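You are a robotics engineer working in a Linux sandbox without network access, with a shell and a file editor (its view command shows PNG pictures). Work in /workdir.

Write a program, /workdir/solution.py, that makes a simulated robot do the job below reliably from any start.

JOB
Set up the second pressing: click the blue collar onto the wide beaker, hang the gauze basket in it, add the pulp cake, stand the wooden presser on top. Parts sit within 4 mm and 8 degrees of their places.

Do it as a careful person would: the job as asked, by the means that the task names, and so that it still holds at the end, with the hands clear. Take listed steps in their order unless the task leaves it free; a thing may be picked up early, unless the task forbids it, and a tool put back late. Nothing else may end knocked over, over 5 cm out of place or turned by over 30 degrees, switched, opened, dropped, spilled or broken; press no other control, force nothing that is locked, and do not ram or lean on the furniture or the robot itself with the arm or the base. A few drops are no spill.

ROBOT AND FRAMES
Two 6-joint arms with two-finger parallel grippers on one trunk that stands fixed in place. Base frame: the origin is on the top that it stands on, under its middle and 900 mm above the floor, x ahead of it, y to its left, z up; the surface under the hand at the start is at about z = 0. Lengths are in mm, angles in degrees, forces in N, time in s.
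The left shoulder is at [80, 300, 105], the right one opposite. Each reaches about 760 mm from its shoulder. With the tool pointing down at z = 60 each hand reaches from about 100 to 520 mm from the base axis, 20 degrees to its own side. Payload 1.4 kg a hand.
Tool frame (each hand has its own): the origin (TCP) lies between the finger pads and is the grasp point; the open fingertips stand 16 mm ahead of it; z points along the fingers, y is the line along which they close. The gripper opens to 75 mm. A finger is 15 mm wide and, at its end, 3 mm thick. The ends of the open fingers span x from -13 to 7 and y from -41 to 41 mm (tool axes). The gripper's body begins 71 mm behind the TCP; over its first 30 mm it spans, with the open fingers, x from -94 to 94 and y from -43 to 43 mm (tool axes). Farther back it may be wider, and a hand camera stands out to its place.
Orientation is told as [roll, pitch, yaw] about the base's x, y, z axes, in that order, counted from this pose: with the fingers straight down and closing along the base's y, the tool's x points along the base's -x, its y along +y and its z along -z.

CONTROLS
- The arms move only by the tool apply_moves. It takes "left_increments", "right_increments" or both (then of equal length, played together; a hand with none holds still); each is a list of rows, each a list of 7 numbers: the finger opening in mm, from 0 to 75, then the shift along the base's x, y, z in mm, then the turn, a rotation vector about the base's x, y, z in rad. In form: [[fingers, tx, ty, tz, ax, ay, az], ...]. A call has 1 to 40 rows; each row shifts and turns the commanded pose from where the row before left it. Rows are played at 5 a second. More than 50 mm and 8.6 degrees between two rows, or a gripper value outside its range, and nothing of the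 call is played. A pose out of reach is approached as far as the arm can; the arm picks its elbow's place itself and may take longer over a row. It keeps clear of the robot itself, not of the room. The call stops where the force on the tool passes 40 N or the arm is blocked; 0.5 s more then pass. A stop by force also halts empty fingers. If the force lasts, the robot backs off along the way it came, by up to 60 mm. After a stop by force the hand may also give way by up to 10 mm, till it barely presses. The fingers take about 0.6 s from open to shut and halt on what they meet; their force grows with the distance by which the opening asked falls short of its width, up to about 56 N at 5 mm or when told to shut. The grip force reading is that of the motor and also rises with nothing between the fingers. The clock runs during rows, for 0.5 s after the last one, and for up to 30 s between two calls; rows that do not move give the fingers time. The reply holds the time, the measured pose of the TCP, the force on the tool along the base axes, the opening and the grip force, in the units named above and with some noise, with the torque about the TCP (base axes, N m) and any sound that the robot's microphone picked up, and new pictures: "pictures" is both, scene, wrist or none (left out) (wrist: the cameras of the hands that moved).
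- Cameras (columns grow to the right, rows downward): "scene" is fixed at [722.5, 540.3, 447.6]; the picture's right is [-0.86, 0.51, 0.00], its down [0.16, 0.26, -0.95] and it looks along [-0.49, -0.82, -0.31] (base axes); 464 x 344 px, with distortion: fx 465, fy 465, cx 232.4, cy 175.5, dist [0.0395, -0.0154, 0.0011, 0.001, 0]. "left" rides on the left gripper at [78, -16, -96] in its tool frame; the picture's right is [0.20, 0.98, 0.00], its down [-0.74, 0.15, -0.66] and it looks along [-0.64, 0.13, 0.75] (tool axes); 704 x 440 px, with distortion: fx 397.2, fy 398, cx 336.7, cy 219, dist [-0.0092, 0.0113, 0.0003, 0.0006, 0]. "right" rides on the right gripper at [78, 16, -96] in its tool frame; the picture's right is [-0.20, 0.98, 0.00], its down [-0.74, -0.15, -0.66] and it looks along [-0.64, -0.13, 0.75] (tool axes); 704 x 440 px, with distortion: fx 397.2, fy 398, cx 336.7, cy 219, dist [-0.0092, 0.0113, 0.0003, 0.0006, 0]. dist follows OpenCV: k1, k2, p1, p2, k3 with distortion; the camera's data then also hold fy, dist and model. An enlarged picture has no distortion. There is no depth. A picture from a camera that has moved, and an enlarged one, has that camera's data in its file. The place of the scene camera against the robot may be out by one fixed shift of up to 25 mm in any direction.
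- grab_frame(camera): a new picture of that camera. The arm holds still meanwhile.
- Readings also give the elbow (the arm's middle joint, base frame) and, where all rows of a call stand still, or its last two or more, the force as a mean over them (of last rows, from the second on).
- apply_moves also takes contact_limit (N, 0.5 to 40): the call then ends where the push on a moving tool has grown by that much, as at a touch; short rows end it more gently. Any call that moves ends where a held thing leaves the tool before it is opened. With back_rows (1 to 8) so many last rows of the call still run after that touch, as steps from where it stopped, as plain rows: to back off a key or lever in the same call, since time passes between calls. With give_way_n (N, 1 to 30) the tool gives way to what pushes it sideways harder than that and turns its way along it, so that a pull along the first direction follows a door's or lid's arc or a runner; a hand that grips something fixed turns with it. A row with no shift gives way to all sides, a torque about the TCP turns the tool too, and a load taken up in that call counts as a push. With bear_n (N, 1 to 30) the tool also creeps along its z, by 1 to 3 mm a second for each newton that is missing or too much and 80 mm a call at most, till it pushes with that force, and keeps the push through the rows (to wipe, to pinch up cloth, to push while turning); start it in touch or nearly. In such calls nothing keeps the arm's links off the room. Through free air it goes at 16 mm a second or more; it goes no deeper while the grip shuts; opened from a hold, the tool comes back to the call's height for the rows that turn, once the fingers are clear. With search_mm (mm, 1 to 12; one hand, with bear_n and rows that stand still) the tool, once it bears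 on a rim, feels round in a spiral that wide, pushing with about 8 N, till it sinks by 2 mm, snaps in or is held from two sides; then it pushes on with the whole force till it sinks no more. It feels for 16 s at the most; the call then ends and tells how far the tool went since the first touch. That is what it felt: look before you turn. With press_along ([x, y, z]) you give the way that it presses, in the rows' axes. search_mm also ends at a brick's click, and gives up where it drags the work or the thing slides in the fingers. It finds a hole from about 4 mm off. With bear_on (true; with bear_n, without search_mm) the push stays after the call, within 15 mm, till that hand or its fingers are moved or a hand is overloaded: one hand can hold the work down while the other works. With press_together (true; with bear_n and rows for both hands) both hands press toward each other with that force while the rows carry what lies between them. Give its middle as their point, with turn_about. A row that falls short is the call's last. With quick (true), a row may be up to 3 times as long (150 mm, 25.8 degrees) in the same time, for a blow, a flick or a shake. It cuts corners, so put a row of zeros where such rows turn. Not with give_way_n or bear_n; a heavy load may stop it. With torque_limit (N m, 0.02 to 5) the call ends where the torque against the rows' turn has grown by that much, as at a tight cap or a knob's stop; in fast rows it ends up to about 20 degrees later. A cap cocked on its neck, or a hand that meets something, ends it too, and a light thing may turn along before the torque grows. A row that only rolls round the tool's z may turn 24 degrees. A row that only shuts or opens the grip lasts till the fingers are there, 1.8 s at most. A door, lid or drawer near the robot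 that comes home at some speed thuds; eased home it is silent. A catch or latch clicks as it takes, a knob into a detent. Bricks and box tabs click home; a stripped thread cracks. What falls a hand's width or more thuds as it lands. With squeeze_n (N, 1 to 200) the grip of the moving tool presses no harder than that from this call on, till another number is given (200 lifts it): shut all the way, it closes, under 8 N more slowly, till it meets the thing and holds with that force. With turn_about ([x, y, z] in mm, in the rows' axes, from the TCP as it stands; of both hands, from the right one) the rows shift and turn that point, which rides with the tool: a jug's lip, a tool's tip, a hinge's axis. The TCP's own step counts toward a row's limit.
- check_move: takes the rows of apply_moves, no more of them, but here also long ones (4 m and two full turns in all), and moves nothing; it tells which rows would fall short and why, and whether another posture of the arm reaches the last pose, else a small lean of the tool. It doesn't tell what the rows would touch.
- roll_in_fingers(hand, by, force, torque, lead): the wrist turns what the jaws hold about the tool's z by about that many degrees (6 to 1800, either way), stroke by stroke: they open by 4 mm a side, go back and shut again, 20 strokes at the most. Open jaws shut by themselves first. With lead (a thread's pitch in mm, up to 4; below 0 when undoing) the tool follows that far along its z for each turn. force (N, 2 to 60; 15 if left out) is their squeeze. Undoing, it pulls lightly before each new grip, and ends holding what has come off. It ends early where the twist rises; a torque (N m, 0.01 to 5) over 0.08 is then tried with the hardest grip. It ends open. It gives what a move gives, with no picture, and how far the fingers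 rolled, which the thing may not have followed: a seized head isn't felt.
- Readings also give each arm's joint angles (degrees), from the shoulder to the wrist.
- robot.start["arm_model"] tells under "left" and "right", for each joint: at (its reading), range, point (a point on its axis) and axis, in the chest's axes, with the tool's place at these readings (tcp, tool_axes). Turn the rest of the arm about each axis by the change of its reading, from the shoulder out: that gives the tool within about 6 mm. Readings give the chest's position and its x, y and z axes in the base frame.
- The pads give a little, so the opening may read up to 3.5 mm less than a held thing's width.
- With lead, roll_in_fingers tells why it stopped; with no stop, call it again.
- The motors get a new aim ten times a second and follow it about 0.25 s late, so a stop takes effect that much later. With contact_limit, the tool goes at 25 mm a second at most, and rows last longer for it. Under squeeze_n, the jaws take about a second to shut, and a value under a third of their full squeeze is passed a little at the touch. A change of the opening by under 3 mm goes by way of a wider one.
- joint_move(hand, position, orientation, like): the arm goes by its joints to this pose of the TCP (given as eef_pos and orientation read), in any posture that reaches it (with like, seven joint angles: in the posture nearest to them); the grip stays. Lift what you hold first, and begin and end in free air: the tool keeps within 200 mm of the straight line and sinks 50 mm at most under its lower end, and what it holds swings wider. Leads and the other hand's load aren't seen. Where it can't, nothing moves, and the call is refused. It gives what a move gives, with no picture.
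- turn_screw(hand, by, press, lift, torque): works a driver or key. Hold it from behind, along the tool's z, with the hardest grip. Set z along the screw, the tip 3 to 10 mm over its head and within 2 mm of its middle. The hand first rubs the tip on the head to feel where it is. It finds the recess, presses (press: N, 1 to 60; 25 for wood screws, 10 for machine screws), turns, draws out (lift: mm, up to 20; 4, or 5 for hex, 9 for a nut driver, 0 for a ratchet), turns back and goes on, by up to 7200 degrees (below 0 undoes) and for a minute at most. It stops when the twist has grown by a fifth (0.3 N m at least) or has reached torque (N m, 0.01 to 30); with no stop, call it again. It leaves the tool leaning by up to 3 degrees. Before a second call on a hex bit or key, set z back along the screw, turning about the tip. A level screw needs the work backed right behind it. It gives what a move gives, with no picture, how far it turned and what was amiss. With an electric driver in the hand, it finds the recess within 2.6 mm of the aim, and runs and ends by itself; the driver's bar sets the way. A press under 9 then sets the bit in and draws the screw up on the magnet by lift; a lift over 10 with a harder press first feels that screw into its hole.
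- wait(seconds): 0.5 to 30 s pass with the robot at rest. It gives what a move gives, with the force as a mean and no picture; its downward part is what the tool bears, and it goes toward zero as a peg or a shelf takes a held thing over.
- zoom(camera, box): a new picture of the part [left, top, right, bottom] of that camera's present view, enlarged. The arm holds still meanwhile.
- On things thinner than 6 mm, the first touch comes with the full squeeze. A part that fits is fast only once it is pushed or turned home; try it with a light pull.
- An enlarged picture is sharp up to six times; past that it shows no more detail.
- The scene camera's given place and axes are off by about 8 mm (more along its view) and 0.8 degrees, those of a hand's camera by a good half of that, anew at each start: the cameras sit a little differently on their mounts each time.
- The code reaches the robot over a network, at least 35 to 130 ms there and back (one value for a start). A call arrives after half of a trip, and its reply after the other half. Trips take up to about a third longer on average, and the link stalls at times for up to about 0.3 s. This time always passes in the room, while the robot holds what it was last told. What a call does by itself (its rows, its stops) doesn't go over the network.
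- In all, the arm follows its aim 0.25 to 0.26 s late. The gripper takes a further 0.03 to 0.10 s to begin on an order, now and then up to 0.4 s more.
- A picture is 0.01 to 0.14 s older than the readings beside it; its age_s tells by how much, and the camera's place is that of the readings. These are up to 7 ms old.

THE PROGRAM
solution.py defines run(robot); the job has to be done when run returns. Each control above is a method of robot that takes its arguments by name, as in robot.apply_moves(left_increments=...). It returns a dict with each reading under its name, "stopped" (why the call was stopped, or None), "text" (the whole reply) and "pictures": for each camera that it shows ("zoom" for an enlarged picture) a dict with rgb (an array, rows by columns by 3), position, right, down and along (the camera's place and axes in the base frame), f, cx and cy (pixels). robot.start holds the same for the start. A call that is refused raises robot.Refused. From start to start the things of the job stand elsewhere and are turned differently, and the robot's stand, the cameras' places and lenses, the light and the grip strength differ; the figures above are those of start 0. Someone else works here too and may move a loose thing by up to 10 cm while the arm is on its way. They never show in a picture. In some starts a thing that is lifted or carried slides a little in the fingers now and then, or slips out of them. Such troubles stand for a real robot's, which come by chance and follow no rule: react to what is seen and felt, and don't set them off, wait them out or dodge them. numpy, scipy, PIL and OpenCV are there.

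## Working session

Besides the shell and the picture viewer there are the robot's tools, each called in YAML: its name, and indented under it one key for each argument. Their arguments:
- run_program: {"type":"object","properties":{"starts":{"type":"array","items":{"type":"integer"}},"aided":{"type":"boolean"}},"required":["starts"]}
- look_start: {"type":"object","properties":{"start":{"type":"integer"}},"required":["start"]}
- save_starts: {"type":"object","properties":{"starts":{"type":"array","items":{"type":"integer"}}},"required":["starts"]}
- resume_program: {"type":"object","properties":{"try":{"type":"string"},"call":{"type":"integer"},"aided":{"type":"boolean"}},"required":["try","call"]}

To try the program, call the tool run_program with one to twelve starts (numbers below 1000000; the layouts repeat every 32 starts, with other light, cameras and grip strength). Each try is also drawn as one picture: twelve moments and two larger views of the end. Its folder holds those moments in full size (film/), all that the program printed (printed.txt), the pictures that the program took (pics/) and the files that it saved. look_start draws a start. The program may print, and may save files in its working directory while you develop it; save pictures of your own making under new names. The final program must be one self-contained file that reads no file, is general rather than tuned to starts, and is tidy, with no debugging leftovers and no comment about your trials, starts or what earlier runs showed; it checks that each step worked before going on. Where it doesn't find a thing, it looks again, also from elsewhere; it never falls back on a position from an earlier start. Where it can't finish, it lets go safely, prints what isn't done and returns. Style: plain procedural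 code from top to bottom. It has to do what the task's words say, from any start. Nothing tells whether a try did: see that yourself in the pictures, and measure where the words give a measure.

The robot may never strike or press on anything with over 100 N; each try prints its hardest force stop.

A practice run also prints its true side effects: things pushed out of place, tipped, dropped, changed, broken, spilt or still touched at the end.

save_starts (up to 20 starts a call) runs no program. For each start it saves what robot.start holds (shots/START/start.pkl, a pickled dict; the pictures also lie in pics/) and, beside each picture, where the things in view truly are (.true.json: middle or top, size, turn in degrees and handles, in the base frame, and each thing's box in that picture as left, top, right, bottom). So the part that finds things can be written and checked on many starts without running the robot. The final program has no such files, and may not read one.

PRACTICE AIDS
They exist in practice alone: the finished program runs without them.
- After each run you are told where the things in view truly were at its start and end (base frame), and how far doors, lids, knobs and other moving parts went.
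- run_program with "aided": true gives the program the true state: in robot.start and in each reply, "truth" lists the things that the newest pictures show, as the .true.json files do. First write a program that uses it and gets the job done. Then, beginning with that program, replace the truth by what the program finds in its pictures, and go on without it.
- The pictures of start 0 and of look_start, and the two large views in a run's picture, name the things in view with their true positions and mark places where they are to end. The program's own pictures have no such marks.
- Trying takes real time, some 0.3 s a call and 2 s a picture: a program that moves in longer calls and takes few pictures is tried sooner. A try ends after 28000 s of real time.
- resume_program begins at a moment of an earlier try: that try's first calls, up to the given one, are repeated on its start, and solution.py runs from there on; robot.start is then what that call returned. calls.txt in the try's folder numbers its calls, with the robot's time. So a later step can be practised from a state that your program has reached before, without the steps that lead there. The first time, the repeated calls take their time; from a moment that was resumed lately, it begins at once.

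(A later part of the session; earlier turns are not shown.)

```bash
cd /workdir && ls && wc -l src/*.py && cat src/10_head.py src/20_arms.py
```

```text
a1.py
a2.py
arms.pkl
cover.py
dbg.py
dets.pkl
dev.py
ds.py
ed.py
em.py
em2.py
em3.py
em4.py
ex1.py
ex10.py
ex11.py
ex12.py
ex2.py
ex3.py
ex4.py
ex5.py
ex6.py
ex7.py
ex8.py
ex9.py
exr.py
fing.py
fing2.py
geo.py
k1.pkl
k1.py
k10.pkl
k10.py
k11.py
k12.py
k13.pkl
k13.py
k14.py
k15.py
k2.py
k3.py
k4.py
k5.py
k6.py
k7.py
k8.pkl
k8.py
k9.py
kin.py
lg.sh
lib.py
mem.py
mk.sh
mont.py
mounts.pkl
mv.py
pics
pl.py
pl2.py
res.py
runs
shots
sm.sh
solution.py
src
src_old1
src_old2
src_old3
start0
tab.py
tv.py
v
  182 src/10_head.py
  184 src/20_arms.py
  286 src/30_vision.py
  170 src/40_world.py
  216 src/50_plan.py
  394 src/60_job.py
 1432 total
"""Sets up the second pressing: collar onto the beaker, basket into the collar,
pulp cake into the basket, presser onto the cake.

Every part is round, so the hand cameras find it by fitting circles of known size.
Lengths are in mm and poses are (position, rotation matrix) in the base frame.
"""
from types import SimpleNamespace

import cv2
import numpy as np
from scipy.ndimage import gaussian_filter1d, maximum_filter
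from scipy.optimize import least_squares

HANDS = ("left", "right")
UP = np.array([0.0, 0.0, 1.0])
TOOL_DOWN = np.diag([-1.0, 1.0, -1.0])
JOINTS = [0, 1, 3, 4, 5, 6]  # the six of the seven joint readings that move
BACKLASH = np.array([0.19, 0.05, 0.04, 0.09, 0.1, 0.1])  # degrees by which each link trails its joint's reading
SLACK = BACKLASH + [0.27, 0.9, 0.82, 0.65, 0.55, 0.5]  # and by which it trails its command
# What is unknown about an arm, as mean and spread: the zeros of its joints and a twist of the hand, in degrees,
# and the error of the tool's place in the starting posture, in mm.
ERROR_MEAN = np.array([0, 0.6, -0.5, 2, 0, 0.5, 0, -0.3, 0, 0.5, 0, -1.5])
ERROR_SPREAD = np.array([0.85, 0.7, 0.7, 2.2, 2.5, 2.1, 0.45, 0.45, 0.3, 1.5, 2, 1.7])

# The parts, measured from the middle of their foot.
#   rings:   (radius, height, kind of edge that the circle makes in a picture)
#   profile: (radius, height) of the outside, from the foot up
#   search:  height and radii of the circles by which the part is first spotted
#   handle:  (inner radius, outer radius, height, colour)
#   mouth:   (radius, height) of the opening through which other parts show
PARTS = {
    "collar": dict(
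        feature="blue", search=(13, (62.5, 40)), handle=(64, 127, 14, "blue"), mouth=(39, 12),
        rings=[(62.5, 15, "outline"), (62.0, 0.5, "outline"),
               (42.3, 15, "hole"), (40, 12.8, "hole"), (40, 10, "hole")],
        profile=[(62.0, 0.5), (62.5, 15)]),
    "beaker": dict(
        feature="light", search=(80, (55.4,)), rings=[(55.4, 79.6, "ridge")],
        profile=[(56, 0), (56, 80)]),
    "basket": dict(
        feature="steel", search=(58, (38.6,)), handle=(57, 118, 57, "red"), mouth=(37, 58),
        rings=[(38.6, 58, "ridge"), (47, 43, "step")],
        profile=[(36, 0), (38, 3), (38, 42), (47, 42.5), (47, 43), (38.5, 43.5), (39.5, 58)]),
    "cake": dict(
        feature="pulp", search=(22, (24,)),
        rings=[(23.5, 25, "outline"), (24.3, 21, "outline"), (24.3, 2, "outline")],
        profile=[(24.3, 2), (24.3, 21), (23.5, 25)]),
    "presser": dict(
        feature="wood", search=(12, (33.5,)),
        rings=[(33.5, 1, "outline"), (33.5, 13.5, "outline"), (30, 16, "outline"),
               (15.2, 65, "outline"), (15.2, 73, "outline"), (11.5, 77.5, "outline")],
        profile=[(33.5, 1), (33.5, 13.5), (30, 16), (15, 16.5), (10, 25), (10, 58),
                 (15.2, 65), (15.2, 73), (11.5, 77.5)]),
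    "tumbler": dict(
        feature="light", search=(104, (37.2,)), rings=[(37.2, 104, "ridge")],
        profile=[(32, 0), (37, 105)]),
    "pot": dict(
        feature="light", search=(100, (100,)), handle=(130, 250, 108, "red"), rings=[(100, 99.5, "outline")],
        profile=[(85, 0), (88, 96), (100, 99.5)]),
}
CLUTTER = ("tumbler", "pot")  # the tall things that stand near the work; the pot carries a strainer with a long handle

# How each part is taken and where it goes.
#   pinch:   radius and height on the part of the spot that the fingers close on
#   depth:   how far ahead of the TCP that spot lies;  pitch: the best lean of the fingers
#   opening: of the fingers on the way in;  width: the least and the most while they hold;  squeeze: in N
#   onto:    the part that it is centred on
#   entry, seat: height of its foot over that part's foot as it reaches the rim and when it is home
STEPS = {
    "collar": dict(pinch=(51.2, 10), depth=10, pitch=15, opening=46, width=(16, 28), squeeze=40,
                   onto="beaker", entry=80, seat=70),
    "basket": dict(pinch=(38.3, 54), depth=11, pitch=15, opening=26, width=(0.9, 10), squeeze=25,
                   onto="collar", entry=15, seat=-25),
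    "cake": dict(pinch=(0, 16), depth=11, pitch=15, opening=75, width=(42, 57), squeeze=12,
                 onto="basket", entry=58, seat=4),
    "presser": dict(pinch=(0, 69), depth=-18, pitch=8, opening=52, width=(16, 35), squeeze=40,
                    onto="basket", entry=58, seat=30),
}
CAKE_TOP = 30  # over the foot of the basket that it lies in
LEVEL = (2, 0.3)  # the doubt in height and tilt about a part that is known to stand level
ATTEMPTS = 9
PITCHES = (0, 8, 15, 22, 30)
CLEAR = 125  # a height above all the dishes on the counter
LOW_DISHES = 65  # and one above the bowls and plates
FAR_SIDE = 490  # the x from which tall appliances may stand

# Postures, the same for both arms.
PARKED = np.array([0, -28, 95, 80, 90, 0.0])
FIRST_LOOK = np.array([10, -25, 95, 82, 80, 60.0])
SURVEY = np.array([[42, -29, 104, 82, 62, 112], [20, -5, 80, 82, 63, 112],
                   [0, -22, 92, 82, 75, 112], [5, -28, 104, 82, 100, 112.0]])
WIDER_SURVEY = np.array([[0, -37, 103, 80, 114, 104], [-6, -19, 92, 73, 114, 92], [8, -20, 98, 84, 55, 98],
                         [40, -34, 104, 67, 107, 87], [33, -35, 97, 84, 86, 62], [60, -5, 85, 84, 90, 0],
                         [0, -22, 92, 82, 100, -112.0]])

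# The right hand's camera in its tool frame; the left one is its mirror image.
MOUNT_POSITION = np.array([78.3, 16.1, -96.1])
MOUNT_AXES = np.array([[-0.2029, 0.9792, 0.0], [-0.7386, -0.1530, -0.6565], [-0.6428, -0.1332, 0.7543]]).T
# A finger in the tool frame, y counted from its pad: its outline as the camera sees it, and convex pieces.
FINGER_OUTLINE = np.array([[8, 17.6, -40.5], [7.7, 6.6, -13.5], [7.2, 1.6, 15.6], [5, 0, 15.6],
                           [-4.9, 0, 16.4], [-17.8, -0.5, -0.5], [-48.5, 1.6, -35.5]])
FINGER_PIECES = [np.array([[7.5, 2.5, 16.5], [7, 0, 16.5], [-5, 0, 16.5], [-5, 2.5, 16.5],
                           [8, 6.6, -13.5], [8, 0, -13.5], [-29, 0, -13.5], [-29, 6.6, -13.5]]),
                 np.array([[8, 6.6, -13.5], [8, 0, -13.5], [-29, 0, -13.5], [-29, 6.6, -13.5],
                           [9, 24, -52], [9, 0, -52], [-70, 0, -52], [-70, 24, -52]]),
                 np.array([[x, y, z] for x in (11, -94) for y in (-60, 27) for z in (-51, -62)])]


class Setback(Exception):
    """A step didn't go as planned, and is worth another try."""


class DeadEnd(Exception):
    """The job can't be finished."""


# ---------------------------------------------------------------- geometry

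def unit(v):
    return v / (np.linalg.norm(v, axis=-1, keepdims=True) + 1e-12)


def rotation(vector):
    return cv2.Rodrigues(np.array(vector, float))[0]


def rotation_vector(matrix):
    skew = np.array([matrix[2, 1] - matrix[1, 2], matrix[0, 2] - matrix[2, 0], matrix[1, 0] - matrix[0, 1]]) / 2
    sine, cosine = np.linalg.norm(skew), (np.trace(matrix) - 1) / 2
    if sine < 1e-3 and cosine < 0:
        return cv2.Rodrigues(np.ascontiguousarray(matrix))[0].ravel()
    return skew * np.arctan2(sine, cosine) / max(sine, 1e-12)


def about_z(degrees):
    return rotation([0, 0, np.radians(degrees)])


def swing(a, b):
    """The shortest rotation that takes direction a to direction b."""
    axis = np.cross(a, b)
    return rotation(unit(axis) * np.arctan2(np.linalg.norm(axis), a @ b))


def angle_between(a, b):
    return np.degrees(np.arctan2(np.linalg.norm(np.cross(a, b)), a @ b))


def heading(v):
    return np.degrees(np.arctan2(v[..., 1], v[..., 0]))


def direction(degrees):
    a = np.radians(degrees)
    return np.stack([np.cos(a), np.sin(a), np.zeros_like(a)], -1)


def place_points(pose, points):
    return pose[0] + points @ pose[1].T


def compose(a, b):
    return a[0] + a[1] @ b[0], a[1] @ b[1]


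def invert(pose):
    return -pose[1].T @ pose[0], pose[1].T


def circle(radius, height, count=48):
    return radius * direction(np.arange(count) * 360 / count) + height * UP


def raised(pose, height):
    return pose[0] + height * UP, pose[1]


def apart(a, b):
    """The distance between two places, seen from above."""
    return np.linalg.norm((a - b)[..., :2], axis=-1)


# ---------------------------------------------------------------- arms

def make_arm(robot, hand):
    model, chest = robot.start["arm_model"][hand], np.array(robot.start["chest position"])
    left, _, right = np.linalg.svd(np.array(model["tool_axes"]).T)
    limits = np.array(model["range"], float)[JOINTS]
    arm = SimpleNamespace(
        robot=robot, hand=hand, zero=np.array(model["at"])[JOINTS], low=limits[:, 0] + 3, high=limits[:, 1] - 3,
        points=np.array(model["point"])[JOINTS] + chest, axes=unit(np.array(model["axis"], float)[JOINTS]),
        tool=(np.array(model["tcp"]) + chest, left @ right), mount=nominal_mount(hand),
        lead=np.zeros(6), grip=75.0, load=None, heard="")
    set_errors(arm, ERROR_MEAN)
    note(arm, robot.start)
    arm.command = chain(arm, arm.q)[0]
    return arm


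def set_errors(arm, errors):
    arm.errors, arm.offsets, arm.twist = errors, errors[:6], rotation(np.radians(errors[6:9]))
    arm.shift = arm.tool[0] + errors[9:] - chain(arm, arm.zero + arm.offsets)[0][0]


def note(arm, reply):
    arm.q = np.array(reply[arm.hand + "_joint angles"])[JOINTS] - BACKLASH * np.clip(arm.lead / SLACK, -1, 1)
    arm.opening = reply[arm.hand + "_opening"]
    arm.heard += "".join(line for line in reply.get("text", "").splitlines() if line.startswith("heard"))
    return reply


def chain(arm, angles):
    """The tool's pose and the joints' points and axes, for one posture or many."""
    turns = np.radians(angles - arm.zero)[..., None, None]
    shift, turned = np.zeros(angles.shape[:-1] + (3,)), np.eye(3)
    points, axes = [], []
    for i, (point, axis) in enumerate(zip(arm.points, arm.axes)):
        cross, turn = np.cross(np.eye(3), axis), turns[..., i, :, :]
        points.append(shift + turned @ point)
        turned = turned @ (np.eye(3) + np.sin(turn) * cross + (1 - np.cos(turn)) * (cross @ cross))
        axes.append(turned @ axis)
        shift = points[-1] - turned @ point
    return (shift + turned @ arm.tool[0], turned @ arm.tool[1]), np.stack(points, -2), np.stack(axes, -2)


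def tool_pose(arm, q=None):
    """Where the tool truly is in this posture (the present one if none is given)."""
    position, axes = chain(arm, (arm.q if q is None else q) + arm.offsets)[0]
    return position + arm.shift, axes @ arm.twist


def solve(arm, pose, seed=None, lever=200.0):
    """Joint readings that come closest to one pose or many, and by how much they miss.

    A turn of one radian counts as much as `lever` mm: a short lever gives up the orientation first.
    """
    pose = pose[0] - arm.shift, pose[1] @ arm.twist.T
    if seed is None:
        seed = np.tile([0.0, 0, 90, 70, 90, 0], pose[0].shape[:-1] + (1,))
        seed[..., 0] = heading(pose[0] - arm.points[0]) * arm.axes[0][2]
    q = np.clip(seed, arm.low, arm.high)
    for _ in range(30):
        (position, turned), points, axes = chain(arm, q + arm.offsets)
        miss = np.concatenate([pose[0] - position, lever / 2 * np.cross(turned, pose[1], axis=-2).sum(-1)], -1)
        slopes = np.concatenate([np.cross(axes, position[..., None, :] - points), lever * axes], -1)
        pull = (slopes @ miss[..., None])[..., 0]
        slopes = slopes * ~((q >= arm.high) & (pull > 0) | (q <= arm.low) & (pull < 0))[..., None]
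        step = np.degrees(np.linalg.solve(slopes @ np.swapaxes(slopes, -1, -2) + 100 * np.eye(6),
                                          slopes @ miss[..., None])[..., 0])
        if np.abs(step).max() < 0.005:
            break
        q = np.clip(q + step / np.maximum(1, np.abs(step).max(-1, keepdims=True) / 20), arm.low, arm.high)
    return q, np.linalg.norm(pose[0] - position, axis=-1) + lever / 1.4 * np.linalg.norm(turned - pose[1], axis=(-2, -1))


def play(arm, rows, **options):
    """Plays rows of shift and turn with the present grip; returns the last reply. A stop is a setback."""
    for first in range(0, len(rows), 40):
        batch = rows[first:first + 40]
        increments = [[float(arm.grip), *map(float, row)] for row in batch]
        reply = note(arm, arm.robot.apply_moves(**{arm.hand + "_increments": increments}, **options))
        if reply["stopped"]:
            arm.lead, arm.command = np.zeros(6), chain(arm, arm.q)[0]
            raise Setback(reply["stopped"])
        for row in batch:
            arm.command = arm.command[0] + row[:3], rotation(row[3:]) @ arm.command[1]
    return reply


def row_between(a, b):
    return np.r_[b[0] - a[0], rotation_vector(b[1] @ a[1].T)]


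def rows_through(arm, commands):
    """The shifts and turns that take the commanded pose from each posture to the next."""
    poses = list(zip(*chain(arm, np.array(commands))[0]))
    return [row_between(a, b) for a, b in zip(poses, poses[1:])]


def shortened(rows):
    """The same move in rows that are short enough, with a still one at the end."""
    counts = [int(max(np.linalg.norm(row[:3]) / 45, np.linalg.norm(row[3:]) / 0.14)) + 1 for row in rows]
    return [row / count for row, count in zip(rows, counts) for _ in range(count)] + [np.zeros(6)]


def relax(arm):
    """Takes the command back to where the arm is, so that it no longer pushes on anything."""
    arm.lead = np.zeros(6)
    play(arm, shortened([row_between(arm.command, chain(arm, arm.q)[0])]))


def follow(arm, path):
    """Takes the arm through these postures, commanding each joint ahead by as much as it trails."""
    start = reached = arm.q
    commands = [arm.q + arm.lead]
    for q in path:
        moves = np.abs(q - reached) > 0.08
        arm.lead = np.where(moves, SLACK * np.sign(q - reached), arm.lead)
        reached = np.where(moves, q, reached)
        commands.append(reached + arm.lead)
    play(arm, shortened(rows_through(arm, commands)))
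    miss = np.abs(reached - arm.q).max()
    if miss > 3:
        relax(arm)
    elif miss < 0.6 and np.abs(reached - start).max() > 8:  # a long move that arrives leaves no push behind
        arm.command = chain(arm, arm.q + arm.lead)[0]


def can_reach(arm, postures):
    """Whether the arm can go through these postures without meeting the robot itself."""
    way = np.vstack([np.linspace(a, b, 4)[1:] for a, b in zip([arm.q, *postures], postures)])
    rows = [[float(arm.grip), *map(float, row)] for row in rows_through(arm, [arm.q + arm.lead, *way])]
    return "fall short" not in arm.robot.check_move(**{arm.hand + "_increments": rows})["text"]


def eased(steps):
    """Shares of a move, row by row, that start and end slowly."""
    count = int(steps) + 1
    return (1 - np.cos(np.pi * np.arange(1, count + 1) / count))[:, None] / 2


def travel(arm, q):
    """Moves by the joints, for long ways above everything."""
    distance = np.linalg.norm(tool_pose(arm, q)[0] - tool_pose(arm)[0])
    follow(arm, arm.q + eased(max(distance / 24, np.abs(q - arm.q).max() / 4.5) + 1) * (q - arm.q))


def glide(arm, pose, pace=10.0, lever=200.0):
    """Moves the tool along a straight line, by about `pace` mm a row."""
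    position, axes = tool_pose(arm)
    turn = rotation_vector(pose[1] @ axes.T)
    shares = eased(max(np.linalg.norm(pose[0] - position), 200 * np.linalg.norm(turn)) / pace)
    poses = position + shares * (pose[0] - position), np.array([rotation(s * turn) @ axes for s in shares])
    follow(arm, solve(arm, poses, np.tile(arm.q, (len(shares), 1)), lever)[0])


def creep(arm, point, goal, stride, push_limit=4):
    """Lowers a point of the tool frame to the goal in short steps, each aimed anew; stops where it meets something.

    Returns the way that is left to go.
    """
    push = 0.0
    while True:
        position, axes = tool_pose(arm)
        way = goal - position - axes @ point
        if way[2] > -1.2 or push > push_limit:
            return way
        aim = position + way * [1, 1, 1 / np.ceil(-way[2] / stride)]
        follow(arm, [solve(arm, (aim, axes), arm.q, 100)[0]])
        push = max(0, push + tool_pose(arm)[0][2] - aim[2] - 0.7)


def home_in(arm, point, goal):
    """Creeps to a goal in free air, and does so again from above if it arrives beside it."""
    for tolerance in (1.0, 1.2, 1.5, np.inf):
        way = creep(arm, point, goal, 5)
        if np.hypot(*way[:2]) < tolerance:
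            return way
        glide(arm, (tool_pose(arm)[0] + way + 9 * UP, tool_pose(arm)[1]), 5)


def set_grip(arm, opening, squeeze=200):
    arm.grip = opening
    play(arm, np.zeros((3, 6)), squeeze_n=squeeze)
```

```bash
cd /workdir && cat src/30_vision.py
```

```text
# ---------------------------------------------------------------- pictures

def nominal_mount(hand):
    if hand == "right":
        return MOUNT_POSITION, MOUNT_AXES
    mirror = np.diag([1.0, -1.0, 1.0])
    return mirror @ MOUNT_POSITION, mirror @ MOUNT_AXES @ np.diag([-1.0, 1.0, 1.0])


def project(view, points, camera=None):
    """Pixels of points; those behind the camera or far outside its view land off the picture."""
    position, axes = camera or view["camera"]
    local = (points - position) @ axes
    depth = np.maximum(local[..., 2], 1.0)
    x, y = np.clip(local[..., 0] / depth, -3, 3), np.clip(local[..., 1] / depth, -3, 3)
    fx, fy, cx, cy, k1, k2, p1, p2 = view["lens"]
    r2 = x * x + y * y
    k = 1 + k1 * r2 + k2 * r2 * r2
    return np.stack([cx + fx * (x * k + 2 * p1 * x * y + p2 * (r2 + 2 * x * x)),
                     cy + fy * (y * k + 2 * p2 * x * y + p1 * (r2 + 2 * y * y))], -1)


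def sample(image, pixels):
    """The image's values at these pixels, zero outside it."""
    pixels = np.asarray(pixels, np.float32)
    grid = pixels if pixels.ndim == 3 else pixels.reshape(1, -1, 2)
    return cv2.remap(image, grid, None, cv2.INTER_LINEAR).reshape(pixels.shape[:-1])


def features(rgb):
    """Brightness and the three colours that matter, with the colour cast taken out."""
    image = rgb.astype(np.float32) + 1
    grey = image[::4, ::4].reshape(-1, 3)
    grey = grey[(np.ptp(grey, axis=1) < 0.35 * grey.max(1)) & (grey[:, 1] > 20) & (grey.max(1) < 240)]
    if len(grey) > 100:
        cast = np.median(grey / grey[:, 1:2], axis=0)
        image = np.minimum(image / cast, 256 / cast.max())  # overexposed white stays white
    red, green, blue = cv2.split(image.astype(np.float32))
    level = (red + green + blue) / 3
    light, blueness = np.sqrt(level + 10) / 5, (blue - (red + green) / 2) / (0.25 * level + 55)
    disc = cv2.getStructuringElement(cv2.MORPH_ELLIPSE, (7, 7))
    pulp = cv2.morphologyEx(light, cv2.MORPH_OPEN, disc)
    return dict(light=light, blue=blueness, steel=light - 1.5 * np.maximum(blueness - 0.3, 0),
                pulp=pulp, grain=cv2.morphologyEx(light, cv2.MORPH_CLOSE, disc) - pulp,
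                wood=np.clip(2 * np.minimum(1.3 * (red - green), 1.3 * (green - blue)), -10, red - blue + 10)
                / (0.45 * level + 40),
                red=(red - green - np.abs(green - blue)) / (0.5 * level + 60))


def paint(mask, pixels, value=0.0):
    hull = cv2.convexHull(np.round(pixels.reshape(-1, 2) * 4).astype(np.int32))
    cv2.fillConvexPoly(mask, hull, value, shift=2)


def aim_view(view, tool, mount):
    """Sets where the picture was taken from, and marks the pixels that the fingers leave free."""
    view["tool"], view["camera"] = tool, compose(tool, mount)
    free = np.ones(view["light"].shape, np.float32)
    for side in (1, -1):
        for piece in FINGER_PIECES:
            paint(free, project(view, (piece + [0, view["opening"] / 2, 0]) * [1, side, 1], mount))
    view["free"] = cv2.erode(free, np.ones((7, 7)), borderValue=0)
    return view


def hide(view, name, pose, see_inside=False):
    """A copy of the view in which this part's pixels are no longer free."""
    part, free = PARTS[name], np.ones_like(view["free"])
    rings = [project(view, place_points(pose, circle(r, z))) for r, z in part["profile"]]
    for lower, upper in zip(rings, rings[1:]):
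        paint(free, np.vstack([lower, upper]))
    if see_inside or name == "collar":
        paint(free, project(view, place_points(pose, circle(*part["mouth"]))), 1.0)
    if "handle" in part:
        inner, outer, top, _ = part["handle"]
        box = np.array([[x, y, z] for x in (inner - 18, outer) for y in (-11, 11) for z in (top - 10, top + 1)])
        paint(free, project(view, place_points(pose, box)))
    return dict(view, free=view["free"] * cv2.erode(free, np.ones((7, 7))))


def trace_edges(image, pixels, normals, kinds, reach):
    """For each pixel, the offset along its normal to the best edge within reach, and that edge's strength."""
    steps = np.arange(-np.ceil(reach) - 4, np.ceil(reach) + 4.1, 0.5)
    along = pixels[:, None] + normals[:, None] * steps[None, :, None]
    across = normals[:, None, ::-1] * [1, -1]
    along = np.clip(along, 1, np.array(image.shape[::-1]) - 2.0)
    profiles = sum(sample(image, along + k * across) for k in (-1, 0, 1)) / 3
    slope = 5.5 * gaussian_filter1d(profiles, 1.8, axis=1, order=1)
    ridge = -22 * gaussian_filter1d(profiles, 2.2, axis=1, order=2)
    kinds = kinds[:, None]
    answer = np.select([kinds == "outline", kinds == "hole", kinds == "ridge"], [-slope, slope, ridge], np.abs(slope))
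    peaks = (answer >= np.roll(answer, 1, 1)) & (answer >= np.roll(answer, -1, 1)) & (np.abs(steps) <= reach)
    merit = peaks * answer / (np.abs(answer) + 0.25) * np.exp(-0.5 * (steps / reach) ** 2)
    best = np.clip(merit.argmax(1), 1, len(steps) - 2)
    rows = np.arange(len(pixels))
    before, at, after = answer[rows, best - 1], answer[rows, best], answer[rows, best + 1]
    fine = np.clip(0.25 * (after - before) / np.maximum(2 * at - before - after, 1e-6), -0.25, 0.25)
    return steps[best] + fine, np.where(merit.max(1) > 0, at, 0.0)


def calibrate_mount(hand, views):
    """Where the camera truly sits on the hand, from the outline of the fingers in several pictures."""
    position, axes = nominal_mount(hand)
    models = []
    for view in views:
        points, tangents = [], []
        for side in (1, -1):
            corners = (FINGER_OUTLINE + [0, view["opening"] / 2, 0]) * [1, side, 1]
            for k, count in enumerate((8, 10, 1, 2, 5, 10) if view["opening"] > 45 else (8, 10)):
                points += [corners[k] + (i + 0.5) / count * (corners[k + 1] - corners[k]) for i in range(count)]
                tangents += [unit(corners[k + 1] - corners[k])] * count
        models.append((view, np.array(points), np.array(tangents)))

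    shifts = np.mgrid[-14:15, -14:15, -14:15].reshape(3, -1).T
    score = 0
    for view, points, _ in models:
        light = cv2.GaussianBlur(view["light"], (0, 0), 0.8)
        edges = np.minimum(np.hypot(cv2.Sobel(light, -1, 1, 0), cv2.Sobel(light, -1, 0, 1)), 0.6)
        pixels = project(view, points[points[:, 2] > -20] - shifts[:, None], (position, axes))
        score = score + sample(cv2.GaussianBlur(edges, (0, 0), 1.5), pixels).sum(1)

    def mount(x):
        return position + x[:3], rotation(x[3:] / 100) @ axes

    x = np.r_[shifts[np.argmax(score)], 0.0, 0.0, 0.0]
    for reach in (6, 4, 3, 2, 2):
        normal_matrix, gradient = np.diag([0, 0, 0, 9.0, 9.0, 9.0]), -9 * np.r_[0, 0, 0, x[3:]]
        for view, points, tangents in models:
            pixels = project(view, points, mount(x))
            normals = unit(project(view, points + 0.1 * tangents, mount(x)) - pixels)[:, ::-1] * [1, -1]
            offset, strength = trace_edges(view["light"], pixels, normals, np.array(["step"] * len(points)), reach)
            slopes = np.stack([((project(view, points, mount(x + d)) - pixels) * normals).sum(1) / 0.01
                               for d in 0.01 * np.eye(6)], 1)
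            weight = np.minimum(strength / 0.15, 1) / (1 + (4 * offset / reach) ** 2)
            normal_matrix += slopes.T @ (weight[:, None] * slopes)
            gradient += slopes.T @ (weight * offset)
        x = x + np.linalg.solve(normal_matrix + 0.01 * np.eye(6), gradient)
    return mount(x)


# ---------------------------------------------------------------- finding parts

def visible_rings(view, name, pose):
    """Points of the part's rings that make an edge in this view: place, outward direction and kind."""
    part = PARTS[name]
    eye = pose[1].T @ (view["camera"][0] - pose[0])
    corners = np.array(part["profile"], float)
    solid = np.vstack([np.linspace(a, b, 2 + int(abs(b[1] - a[1]) / 3)) for a, b in zip(corners, corners[1:])])
    holes = np.array([ring[:2] for ring in part["rings"] if ring[2] == "hole"])
    points, kinds = [], []
    for radius, height, kind in part["rings"]:
        ring = circle(radius, height, int(30 + 1.3 * radius))
        others = holes if kind == "hole" else solid[solid[:, 1] > height + 1] if kind == "step" else solid
        share = (others[:, 1] - eye[2]) / (height - eye[2])
        beyond = np.linalg.norm(eye[:2] + share[:, None, None] * (ring - eye)[:, :2], axis=2) - others[:, :1]
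        if kind != "ridge":
            ring = ring[(beyond.max(0) < 0.05) if kind == "hole" else (beyond.min(0) > -0.05)]
        points.append(ring)
        kinds += [kind] * len(ring)
    points = np.vstack(points)
    return points, unit(points * [1, 1, 0]), np.array(kinds)


def fit_part(view, name, pose, doubt, reach=7.0):
    """Draws the part's rings onto the picture's edges.

    The given pose is the first guess, good to doubt = (mm of height, degrees of tilt).
    Returns the pose, the share of its edges that are in view, and the share of those that were found.
    """
    part = PARTS[name]
    pivot = part["search"][0] * UP
    prior = np.diag(1 / np.array([30, 30, doubt[0], np.radians(doubt[1]), np.radians(doubt[1])]) ** 2)

    def posed(x):
        axes = rotation([x[3], x[4], 0]) @ pose[1]
        return pose[0] + x[:3] + (pose[1] - axes) @ pivot, axes

    x = np.zeros(5)
    for width in np.r_[np.geomspace(reach, 2, 5), 2]:
        points, outward, kinds = visible_rings(view, name, posed(x))
        pixels = project(view, place_points(posed(x), points))
        free = sample(view["free"], pixels) > 0.9
        if free.sum() < 12:
            return dict(name=name, pose=pose, seen=0.0, support=0.0)
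        points, outward, kinds, pixels = points[free], outward[free], kinds[free], pixels[free]
        tangents = project(view, place_points(posed(x), points + 0.1 * np.cross(UP, outward))) - pixels
        normals = unit(tangents)[:, ::-1] * [1, -1]
        normals *= np.sign(((project(view, place_points(posed(x), points + 0.1 * outward)) - pixels)
                            * normals).sum(1) + 1e-9)[:, None]
        offset, strength = trace_edges(view[part["feature"]], pixels, normals, kinds, width)
        slopes = np.stack([((project(view, place_points(posed(x + d), points)) - pixels) * normals).sum(1) / d.sum()
                           for d in np.diag([0.01, 0.01, 0.01, 1e-4, 1e-4])], 1)
        rough = 0.5 + (name == "cake") * 250 / np.linalg.norm(view["camera"][0] - pose[0])
        step = np.zeros(5)
        for _ in range(4):
            miss = offset - slopes @ step
            weight = np.minimum(strength / 0.15, 1) / (1 + (miss / max(width / 3, rough)) ** 2) ** 2 / (2 * rough) ** 2
            information = slopes.T @ (weight[:, None] * slopes)
            step = np.linalg.solve(information + prior, slopes.T @ (weight * offset) - prior @ x)
        x = x + step
    found = (np.abs(offset - slopes @ step) < 0.4 + rough) * np.clip(strength / 0.12, 0, 1)
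    return dict(name=name, pose=posed(x), seen=free.mean(), support=found.mean(), information=information)


def spot_circles(view, name, around, span, height_doubt, count):
    """Places near `around` where the picture shows the part's circles, the clearest first.

    Each comes twice: at the expected height, and at the height that the circles' size suggests.
    """
    height, radii = PARTS[name]["search"]
    step = max(np.clip((view["camera"][0][2] - around[2] - height) / 250, 0.7, 1.5), radii[0] / 45)
    ticks = np.arange(-span - radii[0], span + radii[0], step)
    grid = np.stack([*np.meshgrid(ticks, ticks), np.zeros((len(ticks),) * 2)], -1)
    pixels = project(view, around + grid + height * UP)
    flat = cv2.GaussianBlur(sample(view[PARTS[name]["feature"]], pixels), (0, 0), 0.8)
    gx, gy = cv2.Sobel(flat, -1, 1, 0), cv2.Sobel(flat, -1, 0, 1)
    damping = cv2.erode(sample(view["free"], pixels), np.ones((3, 3))) / (gx * gx + gy * gy + 0.15)
    cosine, sine = (gx * gx - gy * gy) * damping, 2 * gx * gy * damping
    half = int(1.1 * radii[0] / step) + 4
    ky, kx = np.mgrid[-half:half + 1, -half:half + 1] * step
    twice = 2 * np.arctan2(ky, kx)
    scores = []
    scales = 1 + np.linspace(-1, 1, 5) * min(0.08, height_doubt / 80)
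    for scale in scales:
        band = sum(np.exp(-0.5 * ((np.hypot(kx, ky) - scale * r) / (1.2 * step)) ** 2) for r in radii)
        band /= band.sum()
        scores.append(sum(cv2.filter2D(image, -1, (band * wave).astype(np.float32), borderType=cv2.BORDER_CONSTANT)
                          for image, wave in ((cosine, np.cos(twice)), (sine, np.sin(twice)))))
    score = np.max(scores, 0) * (np.linalg.norm(grid, axis=2) < span)
    peaks = np.argwhere((score == maximum_filter(score, int(12 / step))) & (score > 0.1))
    places = []
    for row, column in sorted(peaks, key=lambda peak: -score[tuple(peak)])[:count]:
        scale = scales[np.argmax([s[row, column] for s in scores])]
        eye = view["camera"][0]
        places.append([eye + (around + grid[row, column] + height * UP - eye) / k - height * UP for k in {1.0, scale}])
    return places


def surface(view, feature, pose, radii, height):
    """The feature's values where level circles on a part are in view."""
    pixels = project(view, place_points(pose, np.vstack([circle(r, height, 36) for r in radii])))
    values = sample(view[feature], pixels)[sample(view["free"], pixels) > 0.9]
    return values if len(values) > 5 else np.zeros(1)


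def find_handle(view, name, pose):
    """The pose turned so that its x points along the part's handle; None if the handle doesn't show."""
    inner, outer, height, colour = PARTS[name]["handle"]
    angles = np.arange(0, 360, 2.0)
    along, across = direction(angles)[:, None], direction(angles + 90)[:, None]
    spine = along * np.linspace(inner + 4, outer - 8, 12)[:, None] + height * UP
    shares = []
    for offsets in ((-6, 0, 6), (-24, 24)):
        pixels = project(view, place_points(pose, np.concatenate([spine + k * across for k in offsets], 1)))
        free = sample(view["free"], pixels) > 0.9
        shares.append(((sample(view[colour], pixels) > 0.5) & free).sum(1) / np.maximum(free.sum(1), 12))
    score = gaussian_filter1d(shares[0] - shares[1], 1, mode="wrap")
    return (pose[0], pose[1] @ about_z(angles[score.argmax()])) if score.max() > 0.55 else None


def looks_right(view, name, pose):
    """Whether the inside of a fitted outline has the part's colour."""
    if name == "collar":
        return np.mean(surface(view, "blue", pose, (46, 52, 58), 15) > 0.45) > 0.7
    if name == "presser":
        return np.mean(surface(view, "wood", pose, (10, 20, 27), 15) > 0.25) > 0.7
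    if name == "cake":
        light, grain, blue = (surface(view, key, pose, (4, 11, 18), 26) for key in ("light", "grain", "blue"))
        return np.median(light) > (1.6 if pose[0][2] > 30 else 2.1) and grain.mean() < 0.1 and np.median(np.abs(blue)) < 0.22
    return True


def detect(view, name, around, span, doubt=(8.0, 3.0), count=4):
    """All good sightings of a standing part with its foot near `around`, the best first."""
    sightings = []
    for places in spot_circles(view, name, around, span, doubt[0], count) + [[around]]:
        fit = max((fit_part(view, name, (place, np.eye(3)), doubt) for place in places), key=lambda fit: fit["support"])
        if fit["seen"] < 0.3 or fit["support"] < 0.5 or not looks_right(view, name, fit["pose"]):
            continue
        turned = find_handle(view, name, fit["pose"]) if "handle" in PARTS[name] else None
        fit.update(pose=turned or fit["pose"], handle=turned is not None)
        fit["score"] = fit["support"] * min(1.0, 0.3 + fit["seen"]) + 0.2 * fit["handle"]
        sightings.append(fit)
    return sorted(sightings, key=lambda fit: -fit["score"])
```

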